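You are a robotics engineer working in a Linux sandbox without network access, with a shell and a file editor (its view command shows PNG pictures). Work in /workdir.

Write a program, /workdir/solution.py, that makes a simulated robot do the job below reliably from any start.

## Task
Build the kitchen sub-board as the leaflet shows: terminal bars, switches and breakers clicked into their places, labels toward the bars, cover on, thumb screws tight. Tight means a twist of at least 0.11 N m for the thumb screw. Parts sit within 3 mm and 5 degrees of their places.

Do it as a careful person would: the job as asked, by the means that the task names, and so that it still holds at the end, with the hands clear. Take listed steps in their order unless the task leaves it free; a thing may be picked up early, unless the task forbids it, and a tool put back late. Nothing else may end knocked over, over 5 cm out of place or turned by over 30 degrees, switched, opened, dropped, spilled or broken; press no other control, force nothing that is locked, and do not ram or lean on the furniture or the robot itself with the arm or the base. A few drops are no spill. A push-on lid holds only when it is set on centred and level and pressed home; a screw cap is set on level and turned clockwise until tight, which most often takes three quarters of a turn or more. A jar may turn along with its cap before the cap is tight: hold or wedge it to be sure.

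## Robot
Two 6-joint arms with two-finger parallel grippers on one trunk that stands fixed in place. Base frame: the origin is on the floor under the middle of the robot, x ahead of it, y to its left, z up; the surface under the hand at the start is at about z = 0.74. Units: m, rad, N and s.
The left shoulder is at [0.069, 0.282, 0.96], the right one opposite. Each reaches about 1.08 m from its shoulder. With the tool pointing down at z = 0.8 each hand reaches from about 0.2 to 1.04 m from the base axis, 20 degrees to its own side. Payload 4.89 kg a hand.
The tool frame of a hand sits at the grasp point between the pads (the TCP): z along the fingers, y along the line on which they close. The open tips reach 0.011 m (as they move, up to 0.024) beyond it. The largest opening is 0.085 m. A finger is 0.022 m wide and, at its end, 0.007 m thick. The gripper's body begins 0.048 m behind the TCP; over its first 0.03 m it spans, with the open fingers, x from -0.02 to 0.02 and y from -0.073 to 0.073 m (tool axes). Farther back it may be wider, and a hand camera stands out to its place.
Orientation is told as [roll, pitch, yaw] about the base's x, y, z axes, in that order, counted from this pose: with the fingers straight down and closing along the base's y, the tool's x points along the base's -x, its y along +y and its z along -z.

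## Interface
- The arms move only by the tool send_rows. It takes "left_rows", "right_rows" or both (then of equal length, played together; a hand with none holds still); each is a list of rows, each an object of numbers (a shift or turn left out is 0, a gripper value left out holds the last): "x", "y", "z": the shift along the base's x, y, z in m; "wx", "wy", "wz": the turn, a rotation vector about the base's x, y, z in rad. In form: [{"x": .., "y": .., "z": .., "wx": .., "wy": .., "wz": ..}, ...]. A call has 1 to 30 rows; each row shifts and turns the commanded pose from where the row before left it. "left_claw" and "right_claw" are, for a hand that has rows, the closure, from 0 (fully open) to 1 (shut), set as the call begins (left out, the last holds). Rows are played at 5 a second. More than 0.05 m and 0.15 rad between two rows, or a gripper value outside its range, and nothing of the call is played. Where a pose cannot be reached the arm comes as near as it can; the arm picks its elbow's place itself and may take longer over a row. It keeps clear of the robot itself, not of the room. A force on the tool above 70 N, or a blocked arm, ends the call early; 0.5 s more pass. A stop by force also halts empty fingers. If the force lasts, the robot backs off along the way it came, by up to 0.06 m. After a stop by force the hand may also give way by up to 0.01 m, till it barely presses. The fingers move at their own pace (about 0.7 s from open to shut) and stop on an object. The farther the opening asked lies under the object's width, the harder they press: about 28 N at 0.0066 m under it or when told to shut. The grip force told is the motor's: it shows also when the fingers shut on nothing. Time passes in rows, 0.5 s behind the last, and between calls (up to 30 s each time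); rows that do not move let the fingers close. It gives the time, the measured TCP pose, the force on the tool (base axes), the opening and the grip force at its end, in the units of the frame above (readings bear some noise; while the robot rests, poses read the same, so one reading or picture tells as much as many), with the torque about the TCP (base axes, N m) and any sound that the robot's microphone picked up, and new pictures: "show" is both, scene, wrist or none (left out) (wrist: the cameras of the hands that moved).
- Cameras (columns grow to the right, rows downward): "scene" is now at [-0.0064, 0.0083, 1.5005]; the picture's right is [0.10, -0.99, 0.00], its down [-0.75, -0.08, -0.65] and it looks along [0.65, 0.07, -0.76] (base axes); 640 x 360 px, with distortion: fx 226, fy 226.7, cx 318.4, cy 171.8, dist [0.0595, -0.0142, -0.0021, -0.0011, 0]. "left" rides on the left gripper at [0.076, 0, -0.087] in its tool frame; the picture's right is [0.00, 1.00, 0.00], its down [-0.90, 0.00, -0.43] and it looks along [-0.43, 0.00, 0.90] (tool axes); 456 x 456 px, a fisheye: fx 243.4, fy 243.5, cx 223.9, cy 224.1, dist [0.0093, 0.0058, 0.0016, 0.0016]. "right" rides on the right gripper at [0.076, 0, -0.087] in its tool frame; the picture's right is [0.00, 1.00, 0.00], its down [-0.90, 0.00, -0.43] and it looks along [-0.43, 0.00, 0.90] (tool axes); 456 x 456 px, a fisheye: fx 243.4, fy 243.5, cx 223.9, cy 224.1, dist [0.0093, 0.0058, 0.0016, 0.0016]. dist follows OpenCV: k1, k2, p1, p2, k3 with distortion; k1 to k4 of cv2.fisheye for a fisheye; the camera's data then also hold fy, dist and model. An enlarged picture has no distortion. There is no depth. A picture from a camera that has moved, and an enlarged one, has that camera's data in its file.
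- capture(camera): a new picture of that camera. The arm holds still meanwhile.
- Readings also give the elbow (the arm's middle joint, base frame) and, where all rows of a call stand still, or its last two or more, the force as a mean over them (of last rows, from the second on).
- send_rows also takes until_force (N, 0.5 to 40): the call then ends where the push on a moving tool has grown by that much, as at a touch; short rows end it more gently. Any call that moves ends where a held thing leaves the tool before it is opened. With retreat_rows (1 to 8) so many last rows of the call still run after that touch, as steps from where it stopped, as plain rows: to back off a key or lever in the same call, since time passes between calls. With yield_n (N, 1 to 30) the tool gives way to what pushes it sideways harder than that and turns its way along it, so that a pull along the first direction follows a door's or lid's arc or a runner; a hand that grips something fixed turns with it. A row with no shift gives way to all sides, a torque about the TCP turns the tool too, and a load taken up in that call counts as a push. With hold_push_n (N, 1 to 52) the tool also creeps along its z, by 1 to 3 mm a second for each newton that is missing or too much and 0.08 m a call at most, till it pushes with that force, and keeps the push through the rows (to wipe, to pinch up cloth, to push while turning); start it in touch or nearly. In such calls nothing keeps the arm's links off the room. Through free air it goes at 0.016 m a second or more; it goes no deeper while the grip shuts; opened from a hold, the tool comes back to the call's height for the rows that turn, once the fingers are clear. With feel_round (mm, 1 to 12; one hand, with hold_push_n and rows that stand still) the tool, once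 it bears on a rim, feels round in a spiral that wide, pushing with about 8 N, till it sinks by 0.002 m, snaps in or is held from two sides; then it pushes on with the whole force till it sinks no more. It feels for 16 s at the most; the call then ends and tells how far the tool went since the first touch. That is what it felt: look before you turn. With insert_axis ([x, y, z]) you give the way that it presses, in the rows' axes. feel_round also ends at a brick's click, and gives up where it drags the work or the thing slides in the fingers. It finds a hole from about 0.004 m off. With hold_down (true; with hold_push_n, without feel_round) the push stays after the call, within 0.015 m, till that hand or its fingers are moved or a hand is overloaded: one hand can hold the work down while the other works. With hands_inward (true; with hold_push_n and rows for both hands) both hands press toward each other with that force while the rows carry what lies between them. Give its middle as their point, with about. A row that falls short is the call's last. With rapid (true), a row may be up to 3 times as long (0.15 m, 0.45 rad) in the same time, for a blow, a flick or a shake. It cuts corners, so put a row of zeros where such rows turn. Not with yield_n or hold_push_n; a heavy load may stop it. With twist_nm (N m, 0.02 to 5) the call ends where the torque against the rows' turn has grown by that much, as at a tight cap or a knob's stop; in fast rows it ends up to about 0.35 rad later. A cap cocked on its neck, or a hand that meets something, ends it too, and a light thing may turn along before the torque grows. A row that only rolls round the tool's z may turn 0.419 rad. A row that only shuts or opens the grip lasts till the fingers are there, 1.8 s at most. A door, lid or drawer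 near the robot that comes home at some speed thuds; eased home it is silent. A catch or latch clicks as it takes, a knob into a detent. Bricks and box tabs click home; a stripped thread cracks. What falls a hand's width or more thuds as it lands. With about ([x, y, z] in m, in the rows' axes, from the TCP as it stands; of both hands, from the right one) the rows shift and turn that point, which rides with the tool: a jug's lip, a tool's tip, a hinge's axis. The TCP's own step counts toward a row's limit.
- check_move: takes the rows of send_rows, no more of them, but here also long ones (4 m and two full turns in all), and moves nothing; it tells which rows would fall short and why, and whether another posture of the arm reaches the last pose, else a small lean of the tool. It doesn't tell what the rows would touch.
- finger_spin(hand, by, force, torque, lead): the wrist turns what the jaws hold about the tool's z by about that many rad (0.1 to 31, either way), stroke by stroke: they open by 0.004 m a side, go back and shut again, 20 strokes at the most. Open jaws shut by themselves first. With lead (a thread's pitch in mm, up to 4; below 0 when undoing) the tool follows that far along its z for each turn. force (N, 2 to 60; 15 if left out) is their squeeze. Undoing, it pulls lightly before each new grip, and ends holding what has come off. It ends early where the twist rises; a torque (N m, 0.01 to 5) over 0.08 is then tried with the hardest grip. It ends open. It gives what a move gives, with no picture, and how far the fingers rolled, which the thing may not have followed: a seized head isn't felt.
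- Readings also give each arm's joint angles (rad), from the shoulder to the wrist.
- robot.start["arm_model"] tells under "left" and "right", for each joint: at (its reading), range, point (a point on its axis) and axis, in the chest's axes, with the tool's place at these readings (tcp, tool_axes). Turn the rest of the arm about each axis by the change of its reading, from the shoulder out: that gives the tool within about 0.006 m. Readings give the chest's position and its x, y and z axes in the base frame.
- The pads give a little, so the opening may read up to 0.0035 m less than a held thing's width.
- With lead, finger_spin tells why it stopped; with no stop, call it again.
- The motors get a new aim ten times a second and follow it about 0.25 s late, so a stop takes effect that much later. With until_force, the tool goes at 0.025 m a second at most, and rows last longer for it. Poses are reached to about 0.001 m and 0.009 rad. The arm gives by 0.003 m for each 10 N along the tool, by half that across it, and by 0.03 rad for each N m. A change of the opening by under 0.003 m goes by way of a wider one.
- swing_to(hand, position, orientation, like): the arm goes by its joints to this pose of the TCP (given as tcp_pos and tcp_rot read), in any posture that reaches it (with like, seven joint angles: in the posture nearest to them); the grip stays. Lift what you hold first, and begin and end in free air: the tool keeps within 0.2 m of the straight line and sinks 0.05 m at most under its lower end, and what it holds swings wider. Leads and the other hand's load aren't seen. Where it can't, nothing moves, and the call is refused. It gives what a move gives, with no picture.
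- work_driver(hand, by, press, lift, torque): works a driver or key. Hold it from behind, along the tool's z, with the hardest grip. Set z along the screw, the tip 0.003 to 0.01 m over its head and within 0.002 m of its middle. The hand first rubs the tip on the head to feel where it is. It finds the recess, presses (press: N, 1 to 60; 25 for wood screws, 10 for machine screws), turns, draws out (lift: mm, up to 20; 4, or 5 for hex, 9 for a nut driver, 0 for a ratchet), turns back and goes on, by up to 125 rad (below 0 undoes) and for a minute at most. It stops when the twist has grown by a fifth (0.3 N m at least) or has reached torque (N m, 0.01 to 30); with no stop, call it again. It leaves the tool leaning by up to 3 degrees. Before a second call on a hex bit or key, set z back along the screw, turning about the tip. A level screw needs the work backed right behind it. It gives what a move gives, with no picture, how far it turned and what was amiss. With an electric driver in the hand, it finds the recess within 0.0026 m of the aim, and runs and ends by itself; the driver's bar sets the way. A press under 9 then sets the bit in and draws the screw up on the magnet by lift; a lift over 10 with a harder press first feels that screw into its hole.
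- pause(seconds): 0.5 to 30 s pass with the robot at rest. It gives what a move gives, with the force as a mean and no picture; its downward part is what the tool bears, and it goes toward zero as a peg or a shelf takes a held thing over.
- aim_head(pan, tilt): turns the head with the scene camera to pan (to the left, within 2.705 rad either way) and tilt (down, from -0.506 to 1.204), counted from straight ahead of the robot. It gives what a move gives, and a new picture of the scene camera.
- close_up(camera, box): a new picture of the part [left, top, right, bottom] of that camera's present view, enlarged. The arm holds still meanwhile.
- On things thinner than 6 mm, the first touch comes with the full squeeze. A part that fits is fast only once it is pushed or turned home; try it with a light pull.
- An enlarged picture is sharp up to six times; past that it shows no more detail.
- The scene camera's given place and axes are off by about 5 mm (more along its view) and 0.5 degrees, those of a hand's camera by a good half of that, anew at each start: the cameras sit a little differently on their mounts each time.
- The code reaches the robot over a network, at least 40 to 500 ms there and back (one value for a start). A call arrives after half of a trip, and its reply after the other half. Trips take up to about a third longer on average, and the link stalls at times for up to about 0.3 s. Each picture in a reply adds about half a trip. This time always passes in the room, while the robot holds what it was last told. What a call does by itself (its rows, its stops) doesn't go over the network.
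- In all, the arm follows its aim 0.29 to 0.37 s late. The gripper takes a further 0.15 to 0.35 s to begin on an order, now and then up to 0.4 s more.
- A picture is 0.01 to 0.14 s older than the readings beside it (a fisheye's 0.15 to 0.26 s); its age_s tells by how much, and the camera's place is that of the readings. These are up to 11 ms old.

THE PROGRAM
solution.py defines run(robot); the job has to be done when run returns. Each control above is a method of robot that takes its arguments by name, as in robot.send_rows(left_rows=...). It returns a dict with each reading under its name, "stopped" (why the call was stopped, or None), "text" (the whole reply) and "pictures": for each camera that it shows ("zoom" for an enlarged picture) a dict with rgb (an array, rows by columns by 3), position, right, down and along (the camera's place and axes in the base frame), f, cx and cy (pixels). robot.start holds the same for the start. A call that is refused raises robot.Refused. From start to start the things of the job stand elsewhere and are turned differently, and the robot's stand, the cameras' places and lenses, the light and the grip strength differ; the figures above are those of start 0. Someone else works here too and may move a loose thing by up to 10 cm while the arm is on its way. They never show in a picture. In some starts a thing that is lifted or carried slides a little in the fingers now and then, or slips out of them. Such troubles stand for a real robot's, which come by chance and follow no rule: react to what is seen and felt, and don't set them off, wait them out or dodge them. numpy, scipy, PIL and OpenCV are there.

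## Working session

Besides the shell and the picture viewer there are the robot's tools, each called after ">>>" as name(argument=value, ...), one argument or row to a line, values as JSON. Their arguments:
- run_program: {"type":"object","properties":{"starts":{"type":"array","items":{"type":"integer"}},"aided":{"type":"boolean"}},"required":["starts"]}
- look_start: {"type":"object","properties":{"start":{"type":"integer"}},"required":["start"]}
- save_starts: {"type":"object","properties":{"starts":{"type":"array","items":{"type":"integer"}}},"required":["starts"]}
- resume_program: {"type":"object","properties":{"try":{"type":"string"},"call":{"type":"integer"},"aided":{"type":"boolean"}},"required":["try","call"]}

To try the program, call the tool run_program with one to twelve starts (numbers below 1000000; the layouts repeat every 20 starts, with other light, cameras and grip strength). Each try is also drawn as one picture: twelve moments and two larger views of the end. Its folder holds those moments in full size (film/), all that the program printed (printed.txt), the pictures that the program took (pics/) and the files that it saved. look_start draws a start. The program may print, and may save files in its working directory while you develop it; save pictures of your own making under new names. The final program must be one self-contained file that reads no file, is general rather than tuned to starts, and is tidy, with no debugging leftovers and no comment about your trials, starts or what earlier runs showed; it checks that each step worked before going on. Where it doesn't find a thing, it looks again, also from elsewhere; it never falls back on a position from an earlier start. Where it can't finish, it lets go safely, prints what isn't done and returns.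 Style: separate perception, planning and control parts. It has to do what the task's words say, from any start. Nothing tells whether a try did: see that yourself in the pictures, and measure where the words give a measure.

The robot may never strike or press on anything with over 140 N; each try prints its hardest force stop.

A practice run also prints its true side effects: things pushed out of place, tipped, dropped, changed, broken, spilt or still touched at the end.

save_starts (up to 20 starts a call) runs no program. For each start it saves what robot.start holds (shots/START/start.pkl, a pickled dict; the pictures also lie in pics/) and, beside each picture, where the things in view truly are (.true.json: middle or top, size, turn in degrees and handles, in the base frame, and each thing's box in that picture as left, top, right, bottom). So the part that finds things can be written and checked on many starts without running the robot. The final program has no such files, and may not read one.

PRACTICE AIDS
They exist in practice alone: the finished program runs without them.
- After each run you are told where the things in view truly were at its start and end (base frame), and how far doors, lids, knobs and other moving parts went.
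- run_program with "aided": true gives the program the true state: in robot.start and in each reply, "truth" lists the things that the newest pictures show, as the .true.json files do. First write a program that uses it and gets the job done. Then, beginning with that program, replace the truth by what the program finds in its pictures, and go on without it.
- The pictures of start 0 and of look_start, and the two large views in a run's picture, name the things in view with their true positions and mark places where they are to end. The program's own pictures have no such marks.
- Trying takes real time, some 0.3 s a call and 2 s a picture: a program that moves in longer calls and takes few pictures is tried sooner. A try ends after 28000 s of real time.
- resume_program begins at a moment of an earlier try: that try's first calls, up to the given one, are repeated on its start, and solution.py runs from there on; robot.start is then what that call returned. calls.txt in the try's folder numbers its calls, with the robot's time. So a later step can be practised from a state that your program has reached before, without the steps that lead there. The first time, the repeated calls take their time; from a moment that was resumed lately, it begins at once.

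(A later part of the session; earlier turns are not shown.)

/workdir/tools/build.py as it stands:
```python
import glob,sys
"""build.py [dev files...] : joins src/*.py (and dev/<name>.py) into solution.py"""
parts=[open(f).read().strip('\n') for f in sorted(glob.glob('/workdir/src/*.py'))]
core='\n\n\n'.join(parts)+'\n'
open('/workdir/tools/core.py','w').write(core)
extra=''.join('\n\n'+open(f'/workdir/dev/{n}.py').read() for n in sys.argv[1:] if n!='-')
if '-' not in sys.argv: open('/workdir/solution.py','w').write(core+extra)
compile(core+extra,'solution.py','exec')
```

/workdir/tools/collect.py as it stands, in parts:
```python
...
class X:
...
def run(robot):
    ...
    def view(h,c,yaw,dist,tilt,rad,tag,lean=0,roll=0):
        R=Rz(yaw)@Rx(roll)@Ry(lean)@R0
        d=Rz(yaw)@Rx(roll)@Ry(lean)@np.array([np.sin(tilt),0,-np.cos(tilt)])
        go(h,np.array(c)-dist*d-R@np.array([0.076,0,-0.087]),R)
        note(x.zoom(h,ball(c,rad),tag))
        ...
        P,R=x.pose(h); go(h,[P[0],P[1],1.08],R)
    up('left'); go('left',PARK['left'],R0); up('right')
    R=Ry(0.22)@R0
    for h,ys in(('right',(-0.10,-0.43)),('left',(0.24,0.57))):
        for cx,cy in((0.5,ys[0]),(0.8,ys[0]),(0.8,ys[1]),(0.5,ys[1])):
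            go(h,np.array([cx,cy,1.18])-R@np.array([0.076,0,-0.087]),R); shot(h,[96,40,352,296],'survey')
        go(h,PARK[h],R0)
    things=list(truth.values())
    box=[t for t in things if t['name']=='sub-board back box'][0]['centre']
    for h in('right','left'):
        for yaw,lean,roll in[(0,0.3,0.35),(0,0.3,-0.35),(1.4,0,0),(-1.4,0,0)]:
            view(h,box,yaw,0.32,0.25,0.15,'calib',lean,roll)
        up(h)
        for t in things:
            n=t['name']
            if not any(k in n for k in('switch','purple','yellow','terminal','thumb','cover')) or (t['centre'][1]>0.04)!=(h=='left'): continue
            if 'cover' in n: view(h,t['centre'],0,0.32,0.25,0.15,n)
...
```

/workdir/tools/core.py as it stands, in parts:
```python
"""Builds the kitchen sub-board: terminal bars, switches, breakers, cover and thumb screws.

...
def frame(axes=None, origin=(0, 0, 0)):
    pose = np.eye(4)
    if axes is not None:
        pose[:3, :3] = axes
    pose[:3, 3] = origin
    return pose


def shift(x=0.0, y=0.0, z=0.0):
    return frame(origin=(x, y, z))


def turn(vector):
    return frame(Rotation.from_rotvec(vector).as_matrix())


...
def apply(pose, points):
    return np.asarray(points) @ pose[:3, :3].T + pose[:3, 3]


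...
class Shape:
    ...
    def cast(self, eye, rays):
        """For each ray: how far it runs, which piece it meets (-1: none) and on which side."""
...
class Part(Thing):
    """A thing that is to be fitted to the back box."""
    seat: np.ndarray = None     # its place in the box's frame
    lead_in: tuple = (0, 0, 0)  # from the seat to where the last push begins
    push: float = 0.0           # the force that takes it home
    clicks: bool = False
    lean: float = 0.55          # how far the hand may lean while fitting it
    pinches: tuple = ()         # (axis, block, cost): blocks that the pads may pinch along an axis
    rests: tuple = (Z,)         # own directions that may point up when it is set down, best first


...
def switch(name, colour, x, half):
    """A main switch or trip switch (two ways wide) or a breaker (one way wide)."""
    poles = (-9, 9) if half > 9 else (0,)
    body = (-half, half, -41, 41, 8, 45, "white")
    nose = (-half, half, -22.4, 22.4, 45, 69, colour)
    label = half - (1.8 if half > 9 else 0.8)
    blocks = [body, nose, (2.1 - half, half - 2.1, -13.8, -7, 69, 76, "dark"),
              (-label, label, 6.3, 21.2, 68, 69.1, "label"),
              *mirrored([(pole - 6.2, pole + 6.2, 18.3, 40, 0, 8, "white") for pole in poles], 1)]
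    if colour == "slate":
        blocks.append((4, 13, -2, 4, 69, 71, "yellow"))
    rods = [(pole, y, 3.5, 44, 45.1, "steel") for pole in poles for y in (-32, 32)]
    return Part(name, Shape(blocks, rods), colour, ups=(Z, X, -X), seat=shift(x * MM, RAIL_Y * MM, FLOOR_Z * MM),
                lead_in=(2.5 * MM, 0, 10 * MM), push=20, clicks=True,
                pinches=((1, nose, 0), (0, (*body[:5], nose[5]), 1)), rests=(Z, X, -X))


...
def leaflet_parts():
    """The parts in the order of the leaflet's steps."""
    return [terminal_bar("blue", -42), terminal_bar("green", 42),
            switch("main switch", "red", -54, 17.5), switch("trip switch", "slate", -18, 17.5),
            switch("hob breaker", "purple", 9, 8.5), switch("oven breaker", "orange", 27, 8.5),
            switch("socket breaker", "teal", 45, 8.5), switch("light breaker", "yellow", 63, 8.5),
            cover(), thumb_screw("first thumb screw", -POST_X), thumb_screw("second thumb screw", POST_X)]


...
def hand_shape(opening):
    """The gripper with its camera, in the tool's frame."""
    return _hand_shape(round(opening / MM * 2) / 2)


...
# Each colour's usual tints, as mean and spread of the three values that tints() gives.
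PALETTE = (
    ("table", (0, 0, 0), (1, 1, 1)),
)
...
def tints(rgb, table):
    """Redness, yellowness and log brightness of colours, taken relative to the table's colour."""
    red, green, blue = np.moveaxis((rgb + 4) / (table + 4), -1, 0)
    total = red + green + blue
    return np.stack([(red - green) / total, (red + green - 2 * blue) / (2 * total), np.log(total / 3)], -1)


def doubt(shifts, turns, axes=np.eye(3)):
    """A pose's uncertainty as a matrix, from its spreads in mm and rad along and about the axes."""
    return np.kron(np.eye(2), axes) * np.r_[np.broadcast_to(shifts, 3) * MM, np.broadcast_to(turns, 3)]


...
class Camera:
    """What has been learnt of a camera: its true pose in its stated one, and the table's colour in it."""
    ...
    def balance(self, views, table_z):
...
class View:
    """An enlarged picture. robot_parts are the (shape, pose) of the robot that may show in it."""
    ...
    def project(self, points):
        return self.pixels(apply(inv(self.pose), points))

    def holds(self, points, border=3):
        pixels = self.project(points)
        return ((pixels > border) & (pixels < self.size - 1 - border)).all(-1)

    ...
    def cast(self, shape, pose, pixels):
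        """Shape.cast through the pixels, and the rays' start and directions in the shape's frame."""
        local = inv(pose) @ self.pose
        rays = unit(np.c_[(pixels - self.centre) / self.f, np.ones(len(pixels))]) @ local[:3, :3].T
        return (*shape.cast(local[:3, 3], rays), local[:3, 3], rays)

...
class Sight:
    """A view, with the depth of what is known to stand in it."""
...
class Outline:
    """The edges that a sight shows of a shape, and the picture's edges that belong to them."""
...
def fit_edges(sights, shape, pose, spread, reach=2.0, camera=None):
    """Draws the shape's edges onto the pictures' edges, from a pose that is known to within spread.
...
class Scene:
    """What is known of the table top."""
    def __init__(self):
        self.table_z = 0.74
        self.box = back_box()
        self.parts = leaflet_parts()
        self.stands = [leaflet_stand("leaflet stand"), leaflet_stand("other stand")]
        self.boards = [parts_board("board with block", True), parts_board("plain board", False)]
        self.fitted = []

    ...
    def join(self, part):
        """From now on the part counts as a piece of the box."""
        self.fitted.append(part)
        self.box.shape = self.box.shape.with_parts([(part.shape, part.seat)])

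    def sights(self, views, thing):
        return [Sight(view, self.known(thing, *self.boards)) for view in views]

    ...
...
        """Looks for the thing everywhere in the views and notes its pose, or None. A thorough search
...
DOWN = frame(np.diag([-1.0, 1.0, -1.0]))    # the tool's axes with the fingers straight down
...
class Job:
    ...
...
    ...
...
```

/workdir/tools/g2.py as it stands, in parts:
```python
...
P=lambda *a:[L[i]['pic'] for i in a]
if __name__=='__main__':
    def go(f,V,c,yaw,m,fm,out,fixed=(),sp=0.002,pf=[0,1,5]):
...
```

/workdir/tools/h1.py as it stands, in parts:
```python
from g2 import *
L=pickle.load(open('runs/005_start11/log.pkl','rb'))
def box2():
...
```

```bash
        for board in (board for board in scene.boards if board.pose is not None):
            outside = (np.abs(apply(inv(board.pose), (x, y, z))[:2]) - board.shape.spans[0, :2, 1]).max()
            level &= abs(outside) > radius + 5 * MM
            z += board.shape.spans[0, 2, 1] * (outside < 0)
        column = Solids(shift(x, y, z + 0.16)[None], np.array([[radius, radius, 0.1]]), np.zeros(1))
        foot = Solids(shift(x, y, z + 0.07)[None], np.array([[radius, radius, 0.02]]), np.zeros(1))
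        room = Solids.joined([column, foot, foot.at(shift(z=-0.045))]).slack(obstacles, 0.05) if level else -1
        if room > 0:
            places.append((np.hypot(x - near[0], y - near[1]) + abs(x - 0.55) - 6 * room, (x, y, z)))
    chosen = []
    for _, place in sorted(places):
        if len(chosen) < 3 and all(np.hypot(*np.subtract(place, other)[:2]) > 0.1 for other in chosen):
            chosen.append(np.array(place))
    return chosen


def set_down_targets(scene, part):
    """For each attitude in which the part may be set down, its poses at free places."""
    places = free_places(scene, part, part.pose[:3, 3])
    return [[resting(part.shape, up, yaw, place) for yaw in np.arange(12) * np.pi / 6]
            for up in part.rests for place in places]


@dataclass
class Transfer:
    """How a part is to be picked and where it then goes."""
    arm: Arm
    tool: np.ndarray    # the tool's pose in the part's frame
    width: float
    opening: float
    target: np.ndarray
    to_seat: bool


def level_spin(part):
    """The turn of a round part about its axis that makes its y axis level."""
    slope_x, slope_y = part.pose[2, :2]
    if part.symmetry <= 2 or np.hypot(slope_x, slope_y) < 0.3:
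        return frame()
    return turn(Z * np.arctan2(slope_y, slope_x))


def best_transfer(scene, part, arms, targets, to_seat, shunned):
    """The cheapest transfer of the part to one of the targets, which differ by turns about the upright."""
    obstacles, options = scene.obstacles(part), grasps(part)
    tools = np.array([grasp.tool for grasp in options])
    put_lean = lean(targets[0] @ tools)
    costs = np.array([grasp.cost for grasp in options]) + (3 if to_seat else 1) * put_lean ** 2
    queue = []
    for spin in (level_spin(part) @ spin for spin in alike(part)):
        picks = part.pose @ spin @ tools
        fine = (lean(picks) < MOST_LEAN) & (put_lean < (part.lean if to_seat else MOST_LEAN))
        fine &= picks[:, 2, 3] + 0.012 * picks[:, 2, 2] > scene.table_z
        for arm in arms:
            total = costs + lean(picks) ** 2 + 0.7 * (arm.side * (part.pose[1, 3] - scene.box.pose[1, 3]) < 0)
            for pose in shunned:
                total = total + 2 * (np.abs(picks[:, :3, 1] @ pose[:3, 1]) > 0.9) * (picks[:, :3, 2] @ pose[:3, 2] > 0.95)
            queue += [(total[k], arm, spin, options[k]) for k in np.flatnonzero(fine)]
    best, best_cost, feasible, puts = None, np.inf, 0, {}
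    for cost, arm, spin, grasp in sorted(queue, key=lambda entry: entry[0])[:3000]:
        if cost > best_cost or feasible > 30:
            break
        if not suits(part, grasp) or puts.get((arm, grasp), True) is None:
            continue
        pick = pick_cost(arm, part, part.pose @ spin @ grasp.tool, grasp.width, obstacles)
        if pick and (arm, grasp) not in puts:
            puts[arm, grasp] = best_put(arm, targets, grasp.tool, grasp.width, obstacles)
        if pick and puts[arm, grasp]:
            feasible += 1
            put, target = puts[arm, grasp]
            if cost + pick[0] + put < best_cost:
                best_cost = cost + pick[0] + put
                best = Transfer(arm, spin @ grasp.tool, grasp.width, pick[1], target @ inv(spin), to_seat)
    return best


def seat_targets(scene, part):
    return [scene.box.pose @ part.seat @ spin for spin in alike(part)]


def plan_transfer(scene, part, arms, shunned=()):
    """Takes the part to its seat if one grasp can do that; else sets it down where and how the next can."""
    plan = best_transfer(scene, part, arms, seat_targets(scene, part), True, shunned)
    for targets in () if plan else set_down_targets(scene, part):
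        plan = plan or best_transfer(scene, part, arms, targets, False, shunned)
    if not plan:
        raise Setback("there is no way to grasp it")
    return plan
E
cat > src/f_control.py <<'E'
# ======================================================================================
# Control
# ======================================================================================

ROW_KEYS = ("x", "y", "z", "wx", "wy", "wz")
WIDE_BOX = (96, 40, 352, 296)   # the part of a hand camera's picture that the fingers leave free


class Slip(Setback):
    """What was held has left the fingers."""


def thinned(start, poses):
    """As few of the close-set poses as keep each step within a row's limits."""
    kept = [start]
    for pose, following in zip(poses, poses[1:]):
        distance, angle = apart(kept[-1], following)
        if distance > 0.046 or angle > 0.135:
            kept.append(pose)
    return kept[1:] + poses[-1:]


class Hand:
    """One arm's hand: its readings, its camera and its motions."""

    def __init__(self, robot, name):
        self.robot, self.name = robot, name
        self.arm, self.camera = Arm(name), Camera()
        self.load = self.hold = self.width = None   # what it holds, that thing's pose in the tool, how wide
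        self._note(robot.start)
        picture = robot.start["pictures"].get(name) or robot.capture(camera=name)["pictures"][name]
        self.mount = inv(self.pose) @ stated_pose(picture)
        self.lens = picture["f"], np.array([picture["cx"], picture["cy"]]), picture["rgb"].shape[0]

    def _note(self, reply):
        axes = Rotation.from_euler("xyz", reply[f"{self.name}_tcp_rot"]).as_matrix()
        self.pose = frame(axes, reply[f"{self.name}_tcp_pos"]) @ DOWN
        self.opening = reply[f"{self.name}_opening"]
        if self.load:
            self.load.pose = self.pose @ self.hold
            if self.opening < self.width - 5 * MM:
                self.load = None
                raise Slip("it slipped out of the fingers")
        return reply

    @property
    def rig(self):
        load = self.load.shape.solids(2 * MM).at(self.hold) if self.load else None
        return Rig(self.arm, self.opening, load)

    def _send(self, steps, opening=None, **options):
        options[f"{self.name}_rows"] = [dict(zip(ROW_KEYS, map(float, step))) for step in steps]
        if opening is not None:
            options[f"{self.name}_claw"] = float(np.clip(1 - opening / WIDEST, 0, 1))
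        try:
            return self._note(self.robot.send_rows(**options))
        except self.robot.Refused as refusal:
            raise Setback(f"a move was refused: {refusal}") from refusal

    def _play(self, poses, rest, **options):
        steps = [step_between(a, b) for a, b in zip([self.pose, *poses], poses)]
        return self._send(steps + [np.zeros(6)] * rest, **options)

    def follow(self, waypoints):
        """Goes through the waypoints in free air and comes to rest."""
        stops = [self.pose, *waypoints]
        poses = [pose for a, b in zip(stops, stops[1:]) if max(apart(a, b)) > 1e-4
                 for pose in thinned(a, self.arm.sweep(a, b))]
        while poses:
            now, poses = line(self.pose, poses[0], 0.049, 0.148) + poses[1:24], poses[24:]
            reply = self._play(now, 0 if poses else 2)
            if apart(self.pose, now[-1])[0] > 0.01:
                raise Setback(f"the arm fell short ({reply['stopped']})")

    def settle(self, goal, within=0.35 * MM):
        """Goes to a pose close by, and corrects until the hand is there."""
        for _ in range(4):
            distance, angle = apart(self.pose, goal)
            if distance < within and angle < 0.007:
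                break
            self._play(line(self.pose, goal, 0.01, 0.05), 1)

    def feel(self, goal, force, length=5 * MM):
        """Goes straight to the goal unless the push grows by the force. Returns the reply."""
        return self._play(line(self.pose, goal, max(length, apart(self.pose, goal)[0] / 28)), 0, until_force=force)

    def spread(self, opening):
        """Sets the fingers to an opening; what they held is let go."""
        self.load = None
        if abs(opening - self.opening) > 1.5 * MM:
            self._send([np.zeros(6)] * 3, opening)

    def shut(self):
        self._send([np.zeros(6)] * 3, 0.0)

    def take(self, part, width):
        """Shuts the fingers on the part, which they centre and square up."""
        self.shut()
        if abs(self.opening - width) > 4 * MM:
            raise Setback(f"the fingers shut to {self.opening / MM:.0f} mm, not on {width / MM:.0f} mm")
        self.load, self.hold, self.width = part, inv(self.pose) @ part.pose, width

    def look(self, points=None):
        """A picture of the points, or a wide one."""
        box = WIDE_BOX
        if points is not None:
            f, centre, size = self.lens
            local = apply(inv(self.pose @ self.mount), points)
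            pixels = centre + f * unit(local[:, :2]) * np.arctan2(np.hypot(*local[:, :2].T), local[:, 2])[:, None]
            low, high = np.clip([pixels.min(0), pixels.max(0)], 50, size - 50)
            half = max((high - low).max() / 2, 38)
            middle = np.clip((low + high) / 2, half + 30, size - half - 30)
            box = np.clip([*(middle - half), *(middle + half)], 0, size)
        reply = self._note(self.robot.close_up(camera=self.name, box=[int(side) for side in box]))
        return View(reply["pictures"]["zoom"], self.camera, [(hand_shape(self.opening), self.pose)])


class Head:
    def __init__(self, robot):
        self.robot, self.camera = robot, Camera()

    def look(self, pan, tilt):
        whole = self.robot.aim_head(pan=pan, tilt=tilt)["pictures"]["scene"]
        centre, half = np.array([whole["cx"], whole["cy"]]), whole["f"] * np.array([0.62, 0.35])
        box = np.clip([centre - half, centre + half], 0, whole["rgb"].shape[1::-1])
        reply = self.robot.close_up(camera="scene", box=[int(side) for side in box.ravel()])
        return View(reply["pictures"]["zoom"], self.camera)
E
cat > src/g_job.py <<'E'
# ======================================================================================
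# The job
# ======================================================================================

STATIONS = {"left": ((0.58, 0.22), (0.81, 0.22), (0.81, 0.56), (0.58, 0.56)),
            "right": ((0.58, -0.12), (0.81, -0.12), (0.81, -0.46), (0.58, -0.46))}
MORE_STATIONS = {"left": ((0.42, 0.3), (0.7, 0.05), (0.7, 0.4), (0.7, 0.72), (0.42, 0.6)),
                 "right": ((0.42, -0.1), (0.7, -0.29), (0.7, -0.62), (0.42, -0.45))}
STATION_HEIGHT = 0.35
SQUINTS = ((0, 0, 0), (0, 0, 1.9), (0, 0.4, 0), (0.45, 0, 0), (0, 0, -1.9), (0, -0.4, 0), (-0.3, 0, 0))
TRIES = 8


class Unfinished(Exception):
    """The job cannot be finished."""


def around(thing, pose, border):
    """The corners of a box around the thing at this pose, with a border at its sides."""
    corners = apply(pose, thing.shape.corners)
    low, high = corners.min(0) - (border, border, 0), corners.max(0) + (border, border, 0)
    return np.array(list(itertools.product(*zip(low, high))))


class Job:
    def __init__(self, robot):
        self.scene = Scene()
        self.head = Head(robot)
        self.hands = {name: Hand(robot, name) for name in STATIONS}
        self.tight = []

    # ---- getting about

    def travel(self, hand, goal):
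        hand.follow(route(hand.rig, hand.pose, goal, self.scene, self.scene.obstacles(hand.load)))

    def hover(self, hand, pose):
        """Brings the hand to travelling height over the pose, or as near to that as is free."""
        self.travel(hand, perch(hand.rig, pose, self.scene, self.scene.obstacles(hand.load)))

    def station(self, x, y):
        return shift(x, y, self.scene.table_z + STATION_HEIGHT) @ DOWN

    def park(self, hand):
        goal = self.station(0.42, 0.64 * hand.arm.side)
        if apart(hand.pose, goal)[0] > 0.02:
            self.travel(hand, goal)

    def use(self, name):
        """That hand, once the other is out of its way."""
        for other in self.hands.values():
            if other.name != name:
                self.park(other)
        return self.hands[name]

    # ---- looking

    def survey(self, stations):
        """Wide pictures from the stations."""
        views = []
        for name in sorted(stations, key=lambda name: -self.hands[name].arm.side * -self.hands[name].pose[1, 3]):
            hand = self.use(name)
            for x, y in stations[name]:
                self.hover(hand, self.station(x, y))
                views.append(hand.look())
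        return views

    def calibrate(self, hand):
        """Finds how the hand's camera sits, from pictures of the box taken at several angles."""
        scene, box, views = self.scene, self.scene.box, []
        middle = apply(box.pose, box.shape.middle)
        for forward, sideways, roll in SQUINTS:
            pose = hand.arm.pose_at(middle, unit(np.array([forward, sideways * hand.arm.side, -1])), roll)
            pose = shift(*(middle - apply(pose @ hand.mount, 0.29 * Z))) @ pose
            if len(views) < 5 and hand.rig.slack([pose], scene.obstacles()) > 0:
                self.travel(hand, pose)
                views.append(hand.look(around(box, box.pose, 0)))
        if not scene.calibrate(hand.camera, views):
            raise Setback("the pictures of the box do not agree")

    def find(self, things):
        """Looks for things that are not where they were, from near their last place and then from elsewhere."""
        views = []
        last = [thing.pose[:2, 3] for thing in things if thing.pose is not None]
        for thing in things:
            thing.pose = None
        near = {name: [s for s in STATIONS[name] if any(np.hypot(*(place - s - (0.05, 0))) < 0.3 for place in last)]
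                for name in STATIONS}
        far = {name: [s for s in STATIONS[name] if s not in near[name]] for name in STATIONS}
        for stations, thorough in ((near, False), ({}, True), (far, False), (MORE_STATIONS, False), ({}, True)):
            views += self.survey({name: places for name, places in stations.items() if places})
            for thing in things:
                if thing.pose is None and views:
                    self.scene.search(thing, views, thorough)
            if all(thing.pose is not None for thing in things):
                return
        raise Setback("not found: " + ", ".join(thing.name for thing in things if thing.pose is None))

    def take_stock(self):
        """Surveys the table, calibrates both hand cameras and finds everything."""
        scene = self.scene
        views = self.survey(STATIONS)
        for hand in self.hands.values():
            self.park(hand)
        head_views = [self.head.look(pan, 0.62) for pan in (0.2, -0.3)]
        for camera in (self.head.camera, *(hand.camera for hand in self.hands.values())):
            camera.balance([view for view in views + head_views if view.camera is camera], scene.table_z)
        scene.search(scene.box, views, rough=True)
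        for stand in scene.stands:
            scene.search(stand, views + head_views, rough=True)
        for name in self.hands:
            self.persist(f"calibrating the {name} camera", self.calibrate_on_box, name)
        for thing in sorted(scene.parts, key=lambda part: part.colour in ("slate", "dark")) + scene.boards:
            scene.search(thing, views)

    def calibrate_on_box(self, name):
        if self.scene.box.pose is None:
            self.find([self.scene.box])
        self.calibrate(self.use(name))

    def check_part(self, hand, part, border):
        """Brings a loose part's pose up to date. Tells whether it is still where it was."""
        before = part.pose
        if not self.scene.track(part, [hand.look(around(part, before, border))]):
            self.find([part])
        distance, angle = apart(before, part.pose)
        return distance < 4 * MM and angle < 0.08

    def check_load(self, hand, border):
        """Measures, in one picture, how the part sits in the fingers and where the box is."""
        scene, part = self.scene, hand.load
        seat = scene.box.pose @ part.seat
        view = hand.look(np.r_[around(part, part.pose, 5 * MM), around(part, seat, border)])
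        if not scene.track_held(part, view, hand.pose):
            raise Setback("it does not sit in the fingers as it should")
        hand.hold = inv(hand.pose) @ part.pose
        before = scene.box.pose
        if not scene.track(scene.box, [view]):
            self.hover(hand, hand.pose)
            self.find([scene.box])
        return apart(before, scene.box.pose)[0] < 5 * MM

    # ---- handling

    def pick(self, part, shunned):
        """Picks the part up. Returns the hand and the plan."""
        if part.pose is None:
            self.find([part])
        for _ in range(4):
            plan = plan_transfer(self.scene, part, [hand.arm for hand in self.hands.values()], shunned)
            hand = self.use(plan.arm.name)
            ready = plan.tool @ shift(z=-standoff(part, plan.tool, plan.opening))
            hand.spread(plan.opening)
            self.hover(hand, part.pose @ ready)
            if self.check_part(hand, part, 0.035):
                self.travel(hand, part.pose @ ready)
                if self.check_part(hand, part, 0.012):
                    break
        else:
            raise Setback("it is never where it was seen last")
        grip = part.pose @ plan.tool
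        shunned.append(grip)
        hand.settle(part.pose @ ready, 1 * MM)
        hand.feel(grip, 4)
        if apart(hand.pose, grip)[0] > 2.5 * MM:
            hand.follow([part.pose @ ready])
            raise Setback("a finger met something on the way down")
        hand.settle(grip, 0.7 * MM)
        hand.take(part, plan.width)
        hand.hold = squared(hand.hold, inv(plan.tool))
        hand.follow([shift(z=0.025) @ hand.pose])
        shunned.pop()
        return hand, plan

    def let_go(self, hand):
        """Opens the fingers a little and draws the hand back from the part."""
        part, opening = hand.load, hand.width + 2 * RELEASE_GAP
        back = standoff(part, inv(hand.hold), opening)
        hand.spread(opening)
        hand.follow([hand.pose @ shift(z=-back)])

    def set_down(self, hand, targets=()):
        """Sets what the hand holds down at one of the targets, or else at any free place."""
        scene, part = self.scene, hand.load
        self.hover(hand, hand.pose)
        if scene.track_held(part, hand.look(around(part, part.pose, 0.015)), hand.pose):
            hand.hold = inv(hand.pose) @ part.pose
        tool, obstacles = inv(hand.hold), scene.obstacles(part)
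        for group in itertools.chain([targets], set_down_targets(scene, part)):
            choice = best_put(hand.arm, [t for t in group if lean(t @ tool) < MOST_LEAN + 0.2], tool, hand.width, obstacles)
            if choice:
                goal = choice[1] @ tool
                self.travel(hand, shift(z=0.015) @ goal)
                hand.feel(shift(z=-5 * MM) @ goal, 3, 3 * MM)
                self.let_go(hand)
                return
        raise Setback("there is no place to set it down")

    def seated_tool(self, hand, seat):
        """Where the tool is once its load sits at this seat, if the hand has room there."""
        goal = self.scene.box.pose @ seat @ inv(hand.hold)
        if Rig(hand.arm, hand.width).slack([goal], self.scene.obstacles(hand.load)) < -1.5 * MM:
            raise Setback("held as it is, the hand has no room at the seat")
        return goal

    def insert(self, hand, seat):
        """Brings the hand's load over its seat and pushes it home."""
        part, box = hand.load, self.scene.box
        for _ in range(3):
            self.hover(hand, self.seated_tool(hand, seat))
            if self.check_load(hand, 0.08):
                break
        for attempt in range(5):
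            lead_in = shift(*box.pose[:3, :3] @ part.lead_in)
            start = lead_in @ self.seated_tool(hand, seat)
            if attempt == 0:
                self.travel(hand, shift(z=max(0.0, hand.pose[2, 3] - start[2, 3])) @ start)
            hand.feel(start, 4)
            met = apart(hand.pose, start)[0] > 2 * MM
            if met:
                hand.follow([shift(z=6 * MM) @ hand.pose])
            if not self.check_load(hand, 0.05):
                raise Setback("the box has moved")
            if not met and self.push_home(hand, self.seated_tool(hand, seat), attempt):
                return
        raise Setback("it does not go into its seat")

    def push_home(self, hand, goal, attempt):
        """One push from over the seat. Tells whether the part went home; if not, it is lifted again."""
        part = hand.load
        over = shift(z=part.lead_in[2]) @ goal
        hand.settle(over)
        force = part.push * (1 + 0.2 * attempt)
        reply = hand.feel(shift(z=-3 * MM - force * 0.3 * MM) @ goal, force, 3 * MM)
        short = hand.pose[2, 3] - goal[2, 3]
        if short < 1.5 * MM or "snap" in str(reply.get("heard")):
            if not part.clicks:
                return True
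            height = hand.pose[2, 3]
            hand.feel(shift(z=4 * MM) @ hand.pose, 3, 1 * MM)
            if hand.pose[2, 3] - height < 2.2 * MM:
                return True
        hand.follow([shift(z=over[2, 3] - hand.pose[2, 3]) @ hand.pose])
        return False

    def fit(self, part, shunned):
        """Takes the part to its seat, if need be by way of other places, and checks it there."""
        scene = self.scene
        for _ in range(4):
            hand, plan = self.pick(part, shunned)
            if plan.to_seat:
                break
            self.set_down(hand, [plan.target])
        else:
            raise Setback("setting it down does not bring it nearer to its seat")
        seat = min((part.seat @ spin for spin in alike(part)),
                   key=lambda seat: apart(scene.box.pose @ seat, plan.target)[1])
        self.insert(hand, seat)
        self.let_go(hand)
        hand.spread(max(hand.opening, 0.06))
        if not scene.confirm(part, hand.look(around(part, scene.box.pose @ part.seat, 0.04))):
            raise Setback("it is not in its seat")

    def recover(self):
        """Frees both hands and brings the scene up to date."""
        for hand in self.hands.values():
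            if hand.load:
                self.set_down(hand)
            self.hover(hand, hand.pose)
        views = self.survey(STATIONS)
        for thing in (self.scene.box, *self.scene.loose):
            if thing.pose is not None and not self.scene.track(thing, views):
                thing.pose = None
        for thing in (self.scene.box, *self.scene.loose):
            if thing.pose is None:
                self.scene.search(thing, views)
        if self.scene.box.pose is None:
            self.find([self.scene.box])

    def persist(self, what, step, *arguments):
        """Does a step; after a setback it takes stock and tries again."""
        for attempt in range(TRIES):
            try:
                if attempt:
                    self.recover()
                return step(*arguments)
            except Setback as setback:
                print(f"{what}: {setback}")
        raise Unfinished(what)

    def build(self):
        self.take_stock()
        for part in self.scene.parts:
            self.persist(f"fitting the {part.name}", self.fit, part, [])


def run(robot):
    job = Job(robot)
    job.build()
E
python - <<'E'
s=open('/workdir/src/d_scene.py').read()
s=s.replace('''    def search(self, thing, views, thorough=False):
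        """Looks for the thing everywhere in the views and notes its pose, or None. A thorough search
        also tries odd attitudes and places on top of other things."""''','''    def search(self, thing, views, thorough=False, rough=False):
        """Looks for the thing everywhere in the views and notes its pose, or None. A thorough search
        also tries odd attitudes and places on top of other things; a rough one goes by colours alone."""''')
s=s.replace('''free_doubt(thing) * (2 if odd else 1))''','''free_doubt(thing) * (2 if odd else 1), rough)''')
s=s.replace('''def refine(sights, shape, pose, spread):
    """Fits colours and then edges, from a pose that may be some way off."""
    pose = fit_colours(sights, shape, pose, spread)
''','''def refine(sights, shape, pose, spread, rough=False):
    """Fits colours and then, unless rough, edges, from a pose that may be some way off."""
    pose = fit_colours(sights, shape, pose, spread)
    if rough:
        score = colour_scorer(sights, shape, pose, 1500)(pose[None])[0]
        return Fit(pose, score, score, 1500)
''')
s=s.replace('''class Scene:
''','''def follow_up(sights, shape, pose, small, large):
    """Fits a pose that is most likely right to within small, but may be off by large."""
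    fit = fit_edges(sights, shape, pose, small, reach=1.5)
    for factor in (0.5, 1.5):
        if fit.merit < SURE_FIT:
            fit = max(fit, refine(sights, shape, pose, factor * large), key=lambda fit: fit.merit)
    return fit


def levelled(pose, table_z):
    """The pose set flat on the table."""
    return shift(*pose[:2, 3], table_z) @ turn(Z * np.arctan2(pose[1, 0], pose[0, 0]))


def squared(hold, planned):
    """A part's pose in the tool once the pads have centred it and turned its faces parallel to them."""
    middle = apply(inv(planned), 0.015 * Z)
    pose = swing(hold[:3, :3] @ planned[1, :3], Y) @ frame(hold[:3, :3])
    return shift(*(apply(hold, middle) * (1, 0, 1) - apply(pose, middle))) @ pose


class Scene:
''').replace("GOOD_FIT, FAIR_FIT = 0.6, 0.45","SURE_FIT, GOOD_FIT, FAIR_FIT = 0.7, 0.6, 0.45")
s+='''
    def track(self, thing, views):
        """Brings the pose of a thing that should be about where it was up to date. Tells whether it is there."""
        middle = apply(thing.pose, thing.shape.middle)
        sights = self.sights([view for view in views if view.holds(middle, -100)], thing)
        if not sights:
            return False
        if thing is self.box:
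            pose, small = levelled(thing.pose, self.table_z), doubt((1.5, 1.5, 0.4), (0.002, 0.002, 0.01))
            large = doubt((6, 6, 0.4), (0.002, 0.002, 0.05))
        else:
            pose, small, large = thing.pose, doubt(1, 0.02), free_doubt(thing)
        fit = follow_up(sights, thing.shape, pose, small, large)
        if fit.merit > FAIR_FIT:
            thing.pose = fit.pose
        return fit.merit > FAIR_FIT

    def track_held(self, part, view, tool):
        """The same for a part between the pads, where it can only slide and turn in their plane."""
        small = doubt((1, 0.5, 1), (0.008, 0.02, 0.008), tool[:3, :3])
        large = doubt((5, 0.5, 5), (0.02, 0.12, 0.01), tool[:3, :3])
        fit = follow_up([Sight(view, [])], part.shape, part.pose, small, large)
        if fit.merit > FAIR_FIT:
            part.pose = fit.pose
        return fit.merit > FAIR_FIT

    def calibrate(self, camera, views):
        """Fits the camera's correction, the box's pose and the table's height to views of the box."""
        box, spread = self.box, doubt((5, 5, 4), (0.001, 0.001, 0.05))
        sights = self.sights(views, box)
        pose = levelled(fit_colours(sights, box.shape, box.pose, spread), self.table_z)
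        before = camera.correction
        fit = fit_edges(sights, box.shape, pose, spread, reach=6, camera=camera)
        fit = fit_edges(sights, box.shape, levelled(fit.pose, fit.pose[2, 3]), spread, reach=2, camera=camera)
        if fit.merit < GOOD_FIT:
            camera.correction = before
            return False
        box.pose, self.table_z = fit.pose, fit.pose[2, 3]
        return True

    def confirm(self, part, view):
        """Whether the view shows the part in its seat; if so, it joins the box."""
        if not (self.track(self.box, [view]) and self.track(part, [view])):
            return False
        local = inv(part.seat) @ inv(self.box.pose) @ part.pose
        if np.linalg.norm(apply(local, part.shape.middle) - part.shape.middle) > 2.5 * MM:
            return False
        self.join(part)
        return True
'''
open('/workdir/src/d_scene.py','w').write(s)
E
python tools/build.py survey0 && echo ok
```

```text
ok
```

```bash
cd /workdir; cat > tools/data.py <<'E'
import sys,glob,pickle,time
sys.path.insert(0,'/workdir/tools')
import core
from core import *
np.set_printoptions(precision=2,suppress=True,linewidth=170)
NAMES={'sub-board back box':'back box','sub-board cover':'cover','red main switch':'main switch','grey trip switch':'trip switch','purple hob breaker':'hob breaker','orange oven breaker':'oven breaker','teal socket breaker':'socket breaker','yellow light breaker':'light breaker','sub-board leaflet':'leaflet stand'}
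def load(d):
    log,truth,start=pickle.load(open(d+'/log.pkl','rb'))
    cams={k:Camera() for k in('left','right','scene')}; views=[]
    for l in log:
        h=l['hand']; parts=[]
        if h!='scene':
            r=l['read']; parts=[(hand_shape(0.085),frame(Rotation.from_euler('xyz',r[h+'_tcp_rot']).as_matrix(),r[h+'_tcp_pos'])@DOWN)]
        views.append(View(l['pic'],cams[h],parts))
    for c in cams.values(): c.balance([v for v in views if v.camera is c],0.74)
    T={}
    for t in truth:
        n=NAMES.get(t['name'],t['name'])
        if n=='thumb screw':
            n='first thumb screw' if 'first thumb screw' not in T or np.linalg.norm(np.subtract(T['first thumb screw']['centre'],t['centre']))<0.015 else 'second thumb screw'
        if n=='sub-board parts board': n='board with block' if t['size'][2]>0.02 else 'plain board'
        T[n]=t
    return views,cams,T
def everything(s): return [s.box,*s.stands,*s.boards,*s.parts]
def true_pose(th,t):
    R=turn(Z*np.radians(t['yaw']))
    return shift(*(np.array(t['centre'])-apply(R,th.shape.middle)))@R
def draw(view,things,img=None,col=(0,255,0),k=2):
    if img is None: img=cv2.resize(np.clip(view.rgb,0,255).astype(np.uint8),None,fx=k,fy=k,interpolation=cv2.INTER_CUBIC)
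    for th in things:
        if th.pose is None: continue
        o=Outline(Sight(view,[t for t in things if t is not th and t.pose is not None and 'board' not in t.name]),th.shape,th.pose)
        for p,pl in zip(view.project(apply(th.pose,o.points)),o.plain):
            x,y=np.round((p+0.5)*k-0.5).astype(int)
            if 0<=y<img.shape[0] and 0<=x<img.shape[1]: img[y,x]=col if pl else (255,0,255)
    return img
def labels(view,things,step=2):
    g=np.dstack(np.meshgrid(*(np.arange(0,n,step) for n in view.size))); D=np.full(g.shape[:2],np.inf); L=np.full(g.shape[:2],'table',object)
    for shape,pose,ok in [(s,p,False) for s,p in view.robot_parts]+things:
        c=view.project(apply(pose,shape.corners)); m=((g>=c.min(0))&(g<=c.max(0))).all(2)
        if not m.any(): continue
        d,p=view.cast(shape,pose,g[m])[:2]; near=d<D[m]; idx=tuple(i[near] for i in np.nonzero(m))
        D[idx]=d[near]; L[idx]=shape.colours[p[near]] if ok else 'x'
    return L
E
cat > tools/pal0.py <<'E'
from data import *
class NoCol:
    pass
core.colour_scorer=lambda *a:(lambda p:np.zeros(1))
S={}
for d in sorted(glob.glob('/workdir/runs/009_*')):
    views,cams,T=load(d); s=Scene(); print(d[-3:],[c.table for c in cams.values()])
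    for v in views:
        things=[]
        for th in everything(s): th.pose=true_pose(th,T[th.name]) if th.name in T else None
        for th in everything(s):
            if th.pose is None: continue
            ok=T[th.name]['tilt']==0; pose=th.pose
            if ok and v.holds(apply(pose,th.shape.middle),-50) and 'stand' not in th.name:
                f=fit_edges(s.sights([v],th),th.shape,pose,doubt((4,4,1),(0.01,0.01,0.02)),reach=5); pose=f.pose; ok=f.edges>0.5 or 'board' in th.name
            things.append((th.shape,pose,ok))
        L=labels(v,things); t=tints(cv2.pyrDown(v.rgb),v.camera.table)
        g=np.dstack(np.meshgrid(*(np.arange(0,n,2) for n in v.size))); r=np.dstack([(g-v.centre)/v.f,np.ones(g.shape[:2])])@v.pose[:3,:3].T
        P=v.pose[:3,3]+r*((0.74-v.pose[2,3])/r[...,2])[...,None]; yb=T['back box']['centre'][1]
        L[(L=='table')&~((P[...,0]>0.3)&(P[...,0]<0.8)&(abs(P[...,1]-yb)<0.5))]='x'
        for c in set(L.ravel())-{'x'}:
            m=L==c; e=ndimage.binary_erosion(m,iterations=3 if c in('table','board','paper') else 1)
            x=t[e if e.sum()>3 or c not in('dark','brass','steel') else m]
            if len(x): S.setdefault(c,[]).append(x[np.random.permutation(len(x))[:60]])
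pickle.dump(S,open('/workdir/tools/samples0.pkl','wb'))
E
cat > tools/palfit.py <<'E'
import pickle,sys,re,numpy as np
np.random.seed(0)
S={}
for f in sys.argv[1:]:
    for c,v in pickle.load(open(f,'rb')).items(): S.setdefault(c,[]).extend(v)
K=dict(table=2,board=2,block=1,paper=2,white=2,label=2,grey=2,steel=2,slate=2,dark=2,brass=1)
rows=[]
for c in sorted(S):
    x=np.concatenate(S[c]).astype(float); k=K.get(c,2)
    xs=(x-x.mean(0))/np.array([0.03,0.03,0.25]); u=np.linalg.svd(xs,full_matrices=False)[2][0]; o=np.argsort(xs@u)
    mu=np.array([np.median(x[i],0) for i in np.array_split(o,k)]); sd=np.tile(x.std(0),(k,1))*0.6; w=np.ones(k)/k
    for it in range(40):
        q=(((x[:,None]-mu)/sd)**2).sum(2); p=w*(1+q/6)**-4.5/sd.prod(1); r=p/p.sum(1,keepdims=True); uu=r*9/(6+q)
        mu=(uu.T@x)/uu.sum(0)[:,None]; sd=np.sqrt(np.array([(uu[:,j,None]*(x-mu[j])**2).sum(0)/r[:,j].sum() for j in range(k)])+np.array([0.006,0.008,0.06])**2); w=0.5*r.mean(0)+0.5/k
    print(c,len(x),np.round(r.mean(0),2),np.round(mu,2).tolist(),np.round(sd,3).tolist())
    for j in range(k): rows.append('    ("%s", (%.3f, %.3f, %.2f), (%.3f, %.3f, %.2f)),'%(c,*mu[j],*sd[j]))
s=open('/workdir/src/c_perception.py').read()
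open('/workdir/src/c_perception.py','w').write(re.sub(r'PALETTE = \(\n.*?\n\)\n','PALETTE = (\n'+'\n'.join(rows)+'\n)\n',s,flags=re.S))
E
cd tools; time python pal0.py && python palfit.py samples0.pkl && python build.py survey0
```

```text
100 [array([108.43,  90.51,  64.27], dtype=float32), array([123.19,  94.6 ,  64.98], dtype=float32), array([127.63, 103.03,  75.27], dtype=float32)]
101 [array([101.92,  85.59,  58.87], dtype=float32), array([114.47,  92.6 ,  62.13], dtype=float32), array([126.84,  95.59,  62.26], dtype=float32)]
102 [array([123.23,  99.89,  74.7 ], dtype=float32), array([132.83, 107.58,  77.99], dtype=float32), array([129.8 , 106.95,  80.14], dtype=float32)]
103 [array([108.23,  91.7 ,  66.5 ], dtype=float32), array([83.16, 70.46, 50.31], dtype=float32), array([106.4 ,  93.06,  67.81], dtype=float32)]
104 [array([124.37, 101.17,  69.17], dtype=float32), array([121.07,  93.85,  61.43], dtype=float32), array([138.11, 104.47,  68.06], dtype=float32)]
105 [array([117.42,  96.11,  67.62], dtype=float32), array([114.46,  97.16,  68.96], dtype=float32), array([114.77,  93.38,  65.01], dtype=float32)]
106 [array([111.68,  92.22,  67.63], dtype=float32), array([97.49, 75.37, 53.26], dtype=float32), array([89.15, 72.24, 51.4 ], dtype=float32)]
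107 [array([114.62,  96.07,  68.68], dtype=float32), array([107.78,  83.12,  53.49], dtype=float32), array([120.01,  97.75,  64.98], dtype=float32)]
108 [array([112.31,  91.75,  63.72], dtype=float32), array([112.86,  89.35,  60.74], dtype=float32), array([123.99,  96.39,  67.06], dtype=float32)]
109 [array([110.31,  89.36,  60.79], dtype=float32), array([111.59,  87.32,  60.06], dtype=float32), array([115.59,  91.65,  63.56], dtype=float32)]
block 3146 [1.] [[0.01, 0.02, 0.09]] [[0.01, 0.02, 0.203]]
blue 1118 [0.27 0.73] [[-0.08, -0.3, -0.47], [-0.11, -0.41, -0.3]] [[0.019, 0.059, 0.207], [0.01, 0.031, 0.26]]
board 6000 [0.5 0.5] [[0.0, 0.04, 0.11], [0.01, 0.05, -0.11]] [[0.009, 0.013, 0.143], [0.008, 0.014, 0.181]]
brass 1617 [1.] [[-0.02, -0.04, -0.27]] [[0.024, 0.082, 0.235]]
dark 2875 [0.35 0.65] [[-0.01, -0.07, -0.94], [-0.04, -0.14, -0.77]] [[0.026, 0.05, 0.265], [0.011, 0.021, 0.179]]
green 760 [0.6 0.4] [[-0.21, -0.05, -0.43], [-0.21, 0.01, -0.78]] [[0.032, 0.024, 0.185], [0.04, 0.025, 0.137]]
grey 2186 [0.66 0.34] [[-0.05, -0.15, 0.1], [-0.04, -0.13, -0.19]] [[0.008, 0.015, 0.178], [0.01, 0.026, 0.225]]
label 3635 [0.14 0.86] [[-0.01, -0.1, 0.19], [-0.04, -0.13, 0.31]] [[0.07, 0.082, 0.198], [0.008, 0.014, 0.185]]
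orange 1575 [0.59 0.41] [[0.2, 0.25, -0.58], [0.16, 0.19, -0.29]] [[0.015, 0.034, 0.177], [0.023, 0.039, 0.205]]
paper 5448 [0.61 0.39] [[-0.04, -0.12, 0.48], [-0.03, -0.09, 0.15]] [[0.008, 0.015, 0.131], [0.011, 0.022, 0.187]]
purple 1801 [0.4 0.6] [[0.04, -0.23, -0.53], [0.04, -0.31, -0.23]] [[0.015, 0.026, 0.199], [0.013, 0.024, 0.17]]
red 776 [0.43 0.57] [[0.29, 0.1, -0.51], [0.38, 0.16, -0.56]] [[0.039, 0.025, 0.192], [0.042, 0.028, 0.178]]
slate 698 [0.71 0.29] [[-0.05, -0.16, -0.33], [-0.04, -0.12, -0.58]] [[0.007, 0.012, 0.211], [0.008, 0.017, 0.203]]
steel 2856 [0.24 0.76] [[-0.02, -0.06, -0.18], [-0.04, -0.13, -0.04]] [[0.013, 0.037, 0.187], [0.011, 0.021, 0.172]]
table 6000 [0.49 0.51] [[0.0, 0.0, -0.11], [-0.01, -0.01, 0.06]] [[0.008, 0.013, 0.155], [0.008, 0.013, 0.122]]
teal 1602 [0.52 0.48] [[-0.23, -0.26, -0.35], [-0.18, -0.18, -0.45]] [[0.025, 0.023, 0.153], [0.031, 0.038, 0.188]]
white 5214 [0.4 0.6] [[-0.03, -0.08, -0.1], [-0.04, -0.14, 0.44]] [[0.01, 0.028, 0.209], [0.008, 0.015, 0.178]]
yellow 1837 [0.48 0.52] [[0.01, 0.23, -0.16], [0.03, 0.28, -0.36]] [[0.012, 0.041, 0.146], [0.013, 0.03, 0.136]]
real	1m56.608s
user	1m50.652s
sys	0m1.700s
```

```bash
cd /workdir; sed -i "s/^s=open('\/workdir\/src\/c_perception.py').read()/rows.append('    (\"other\", (0.000, -0.100, 0.00), (0.300, 0.300, 1.00)),')\n&/" tools/palfit.py; cd tools; python palfit.py samples0.pkl >/dev/null && python build.py survey0
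cat > tsearch.py <<'E'
from data import *
def report(th,fit,T,dt):
    t=T.get(th.name)
    if 'screw' in th.name and th.pose is not None: t=min((T[n] for n in T if 'screw' in n),key=lambda t:np.linalg.norm(t['centre']-th.pose[:3,3]))
    s='%-16s e%.2f c%.2f n%4d %4.1fs'%(th.name[:16],fit.edges,fit.colours,fit.points,dt); bad=th.pose is None
    if th.pose is not None:
        m=apply(th.pose,th.shape.middle); yaw=np.degrees(np.arctan2(th.pose[1,0],th.pose[0,0])); tilt=np.degrees(np.arccos(np.clip(th.pose[2,2],-1,1)))
        if t:
            p=360/th.symmetry; dy=(yaw-t['yaw']+p/2)%p-p/2; d=(m-t['centre'])*1000
            s+=' d %s yaw %+.0f tilt %.0f/%d'%(np.round(d).astype(int),dy,tilt,t['tilt'])
            bad=np.linalg.norm(d)>(15 if 'stand' in th.name else 8) or (abs(dy)>6 and th.symmetry<3 and t['tilt']<45) or abs(tilt-t['tilt'])>9
        else: s+=' at %s yaw %.0f'%(np.round(m,3).tolist(),yaw); bad='other' in th.name
    return s,bad
def go(d,verbose):
    views,cams,T=load(d); s=Scene(); out=[]; t00=time.time()
    wrist=views[:8]
    def find(th,vs,**k):
        t0=time.time(); fit=s.search(th,vs,**k); line,bad=report(th,fit,T,time.time()-t0)
        if verbose or bad or fit.merit<0.55: out.append(('!' if bad else ' ')+line)
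    find(s.box,wrist,rough=True)
    for st in s.stands: find(st,views,rough=True)
    if 'back box' in T:   # stand-in for the calibration
        for h in('left','right'):
            vs=[v for v in wrist if v.camera is cams[h]]; P=true_pose(s.box,T['back box'])
            fit_edges(s.sights(vs,s.box),s.box.shape,P,doubt(0.3,(0.001,0.001,0.005)),reach=5,camera=cams[h])
    for th in sorted(s.parts,key=lambda p:p.colour in('slate','dark'))+s.boards: find(th,wrist)
    print('==',d[-3:],'%.0fs'%(time.time()-t00)); print('\n'.join(out),flush=True)
    pickle.dump({t.name:t.pose for t in everything(s)},open(d+'/found.pkl','wb'))
    return s,views
if __name__=='__main__':
    for a in sys.argv[2:]:
        s,views=go(glob.glob('/workdir/runs/0*_start'+a)[0],sys.argv[1]=='v')
    if sys.argv[1]=='v':
        ims=[draw(v,everything(s),k=1) for v in views]
        r1=np.hstack([ims[i] for i in(1,7,0,6)]); r2=np.hstack([ims[i] for i in(3,5,2,4)]); h=np.hstack(ims[8:]); h=np.pad(h,((0,0),(0,r1.shape[1]-h.shape[1]),(0,0)))
        cv2.imwrite('/workdir/view/a.png',np.vstack([r1,r2,h])[...,::-1])
E
export OMP_NUM_THREADS=1 OPENBLAS_NUM_THREADS=1; python tsearch.py v 107
```

```text
== 107 85s
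 back box         e0.65 c0.65 n1500  4.3s d [ 0 -2  1] yaw +1 tilt 0/0
 leaflet stand    e0.82 c0.82 n1500  3.9s d [ 7 -2  0] yaw +0 tilt 0/0
!other stand      e0.67 c0.67 n1500  5.3s at [1.056, -0.458, 0.874] yaw 1
 blue terminal ba e0.75 c0.60 n 880  5.7s d [-3  1  4] yaw -1 tilt 1/0
 green terminal b e0.50 c0.53 n1424 10.9s d [ 2  0 -1] yaw +1 tilt 2/0
 main switch      e0.79 c0.68 n 970  4.1s d [ 2 -1 -1] yaw +38 tilt 89/90
 hob breaker      e0.79 c0.73 n 672  2.5s d [ 3  0 -1] yaw +0 tilt 1/0
 oven breaker     e0.74 c0.71 n1223  4.7s d [ 3 -1 -1] yaw -0 tilt 0/0
 socket breaker   e0.81 c0.71 n 379  6.8s d [ 3 -1 -2] yaw +1 tilt 1/0
 light breaker    e0.74 c0.59 n1223  4.5s d [ 3  0 -1] yaw -0 tilt 1/0
 cover            e0.71 c0.64 n1649  8.1s d [-1  1  4] yaw +0 tilt 1/0
 trip switch      e0.70 c0.69 n 829  3.4s d [ 3  0 -2] yaw +0 tilt 8/9
 first thumb scre e0.64 c0.77 n 447  3.1s d [-3  1  1] yaw +3 tilt 4/0
!second thumb scr e0.47 c0.71 n  58  6.1s d [-174  252   -6] yaw -1 tilt 83/0
 board with block e0.61 c0.89 n 598  5.3s d [-1  1  2] yaw -0 tilt 0/0
!plain board      e0.23 c0.78 n 359  5.0s d [-23  51  -1] yaw -90 tilt 0/0
```

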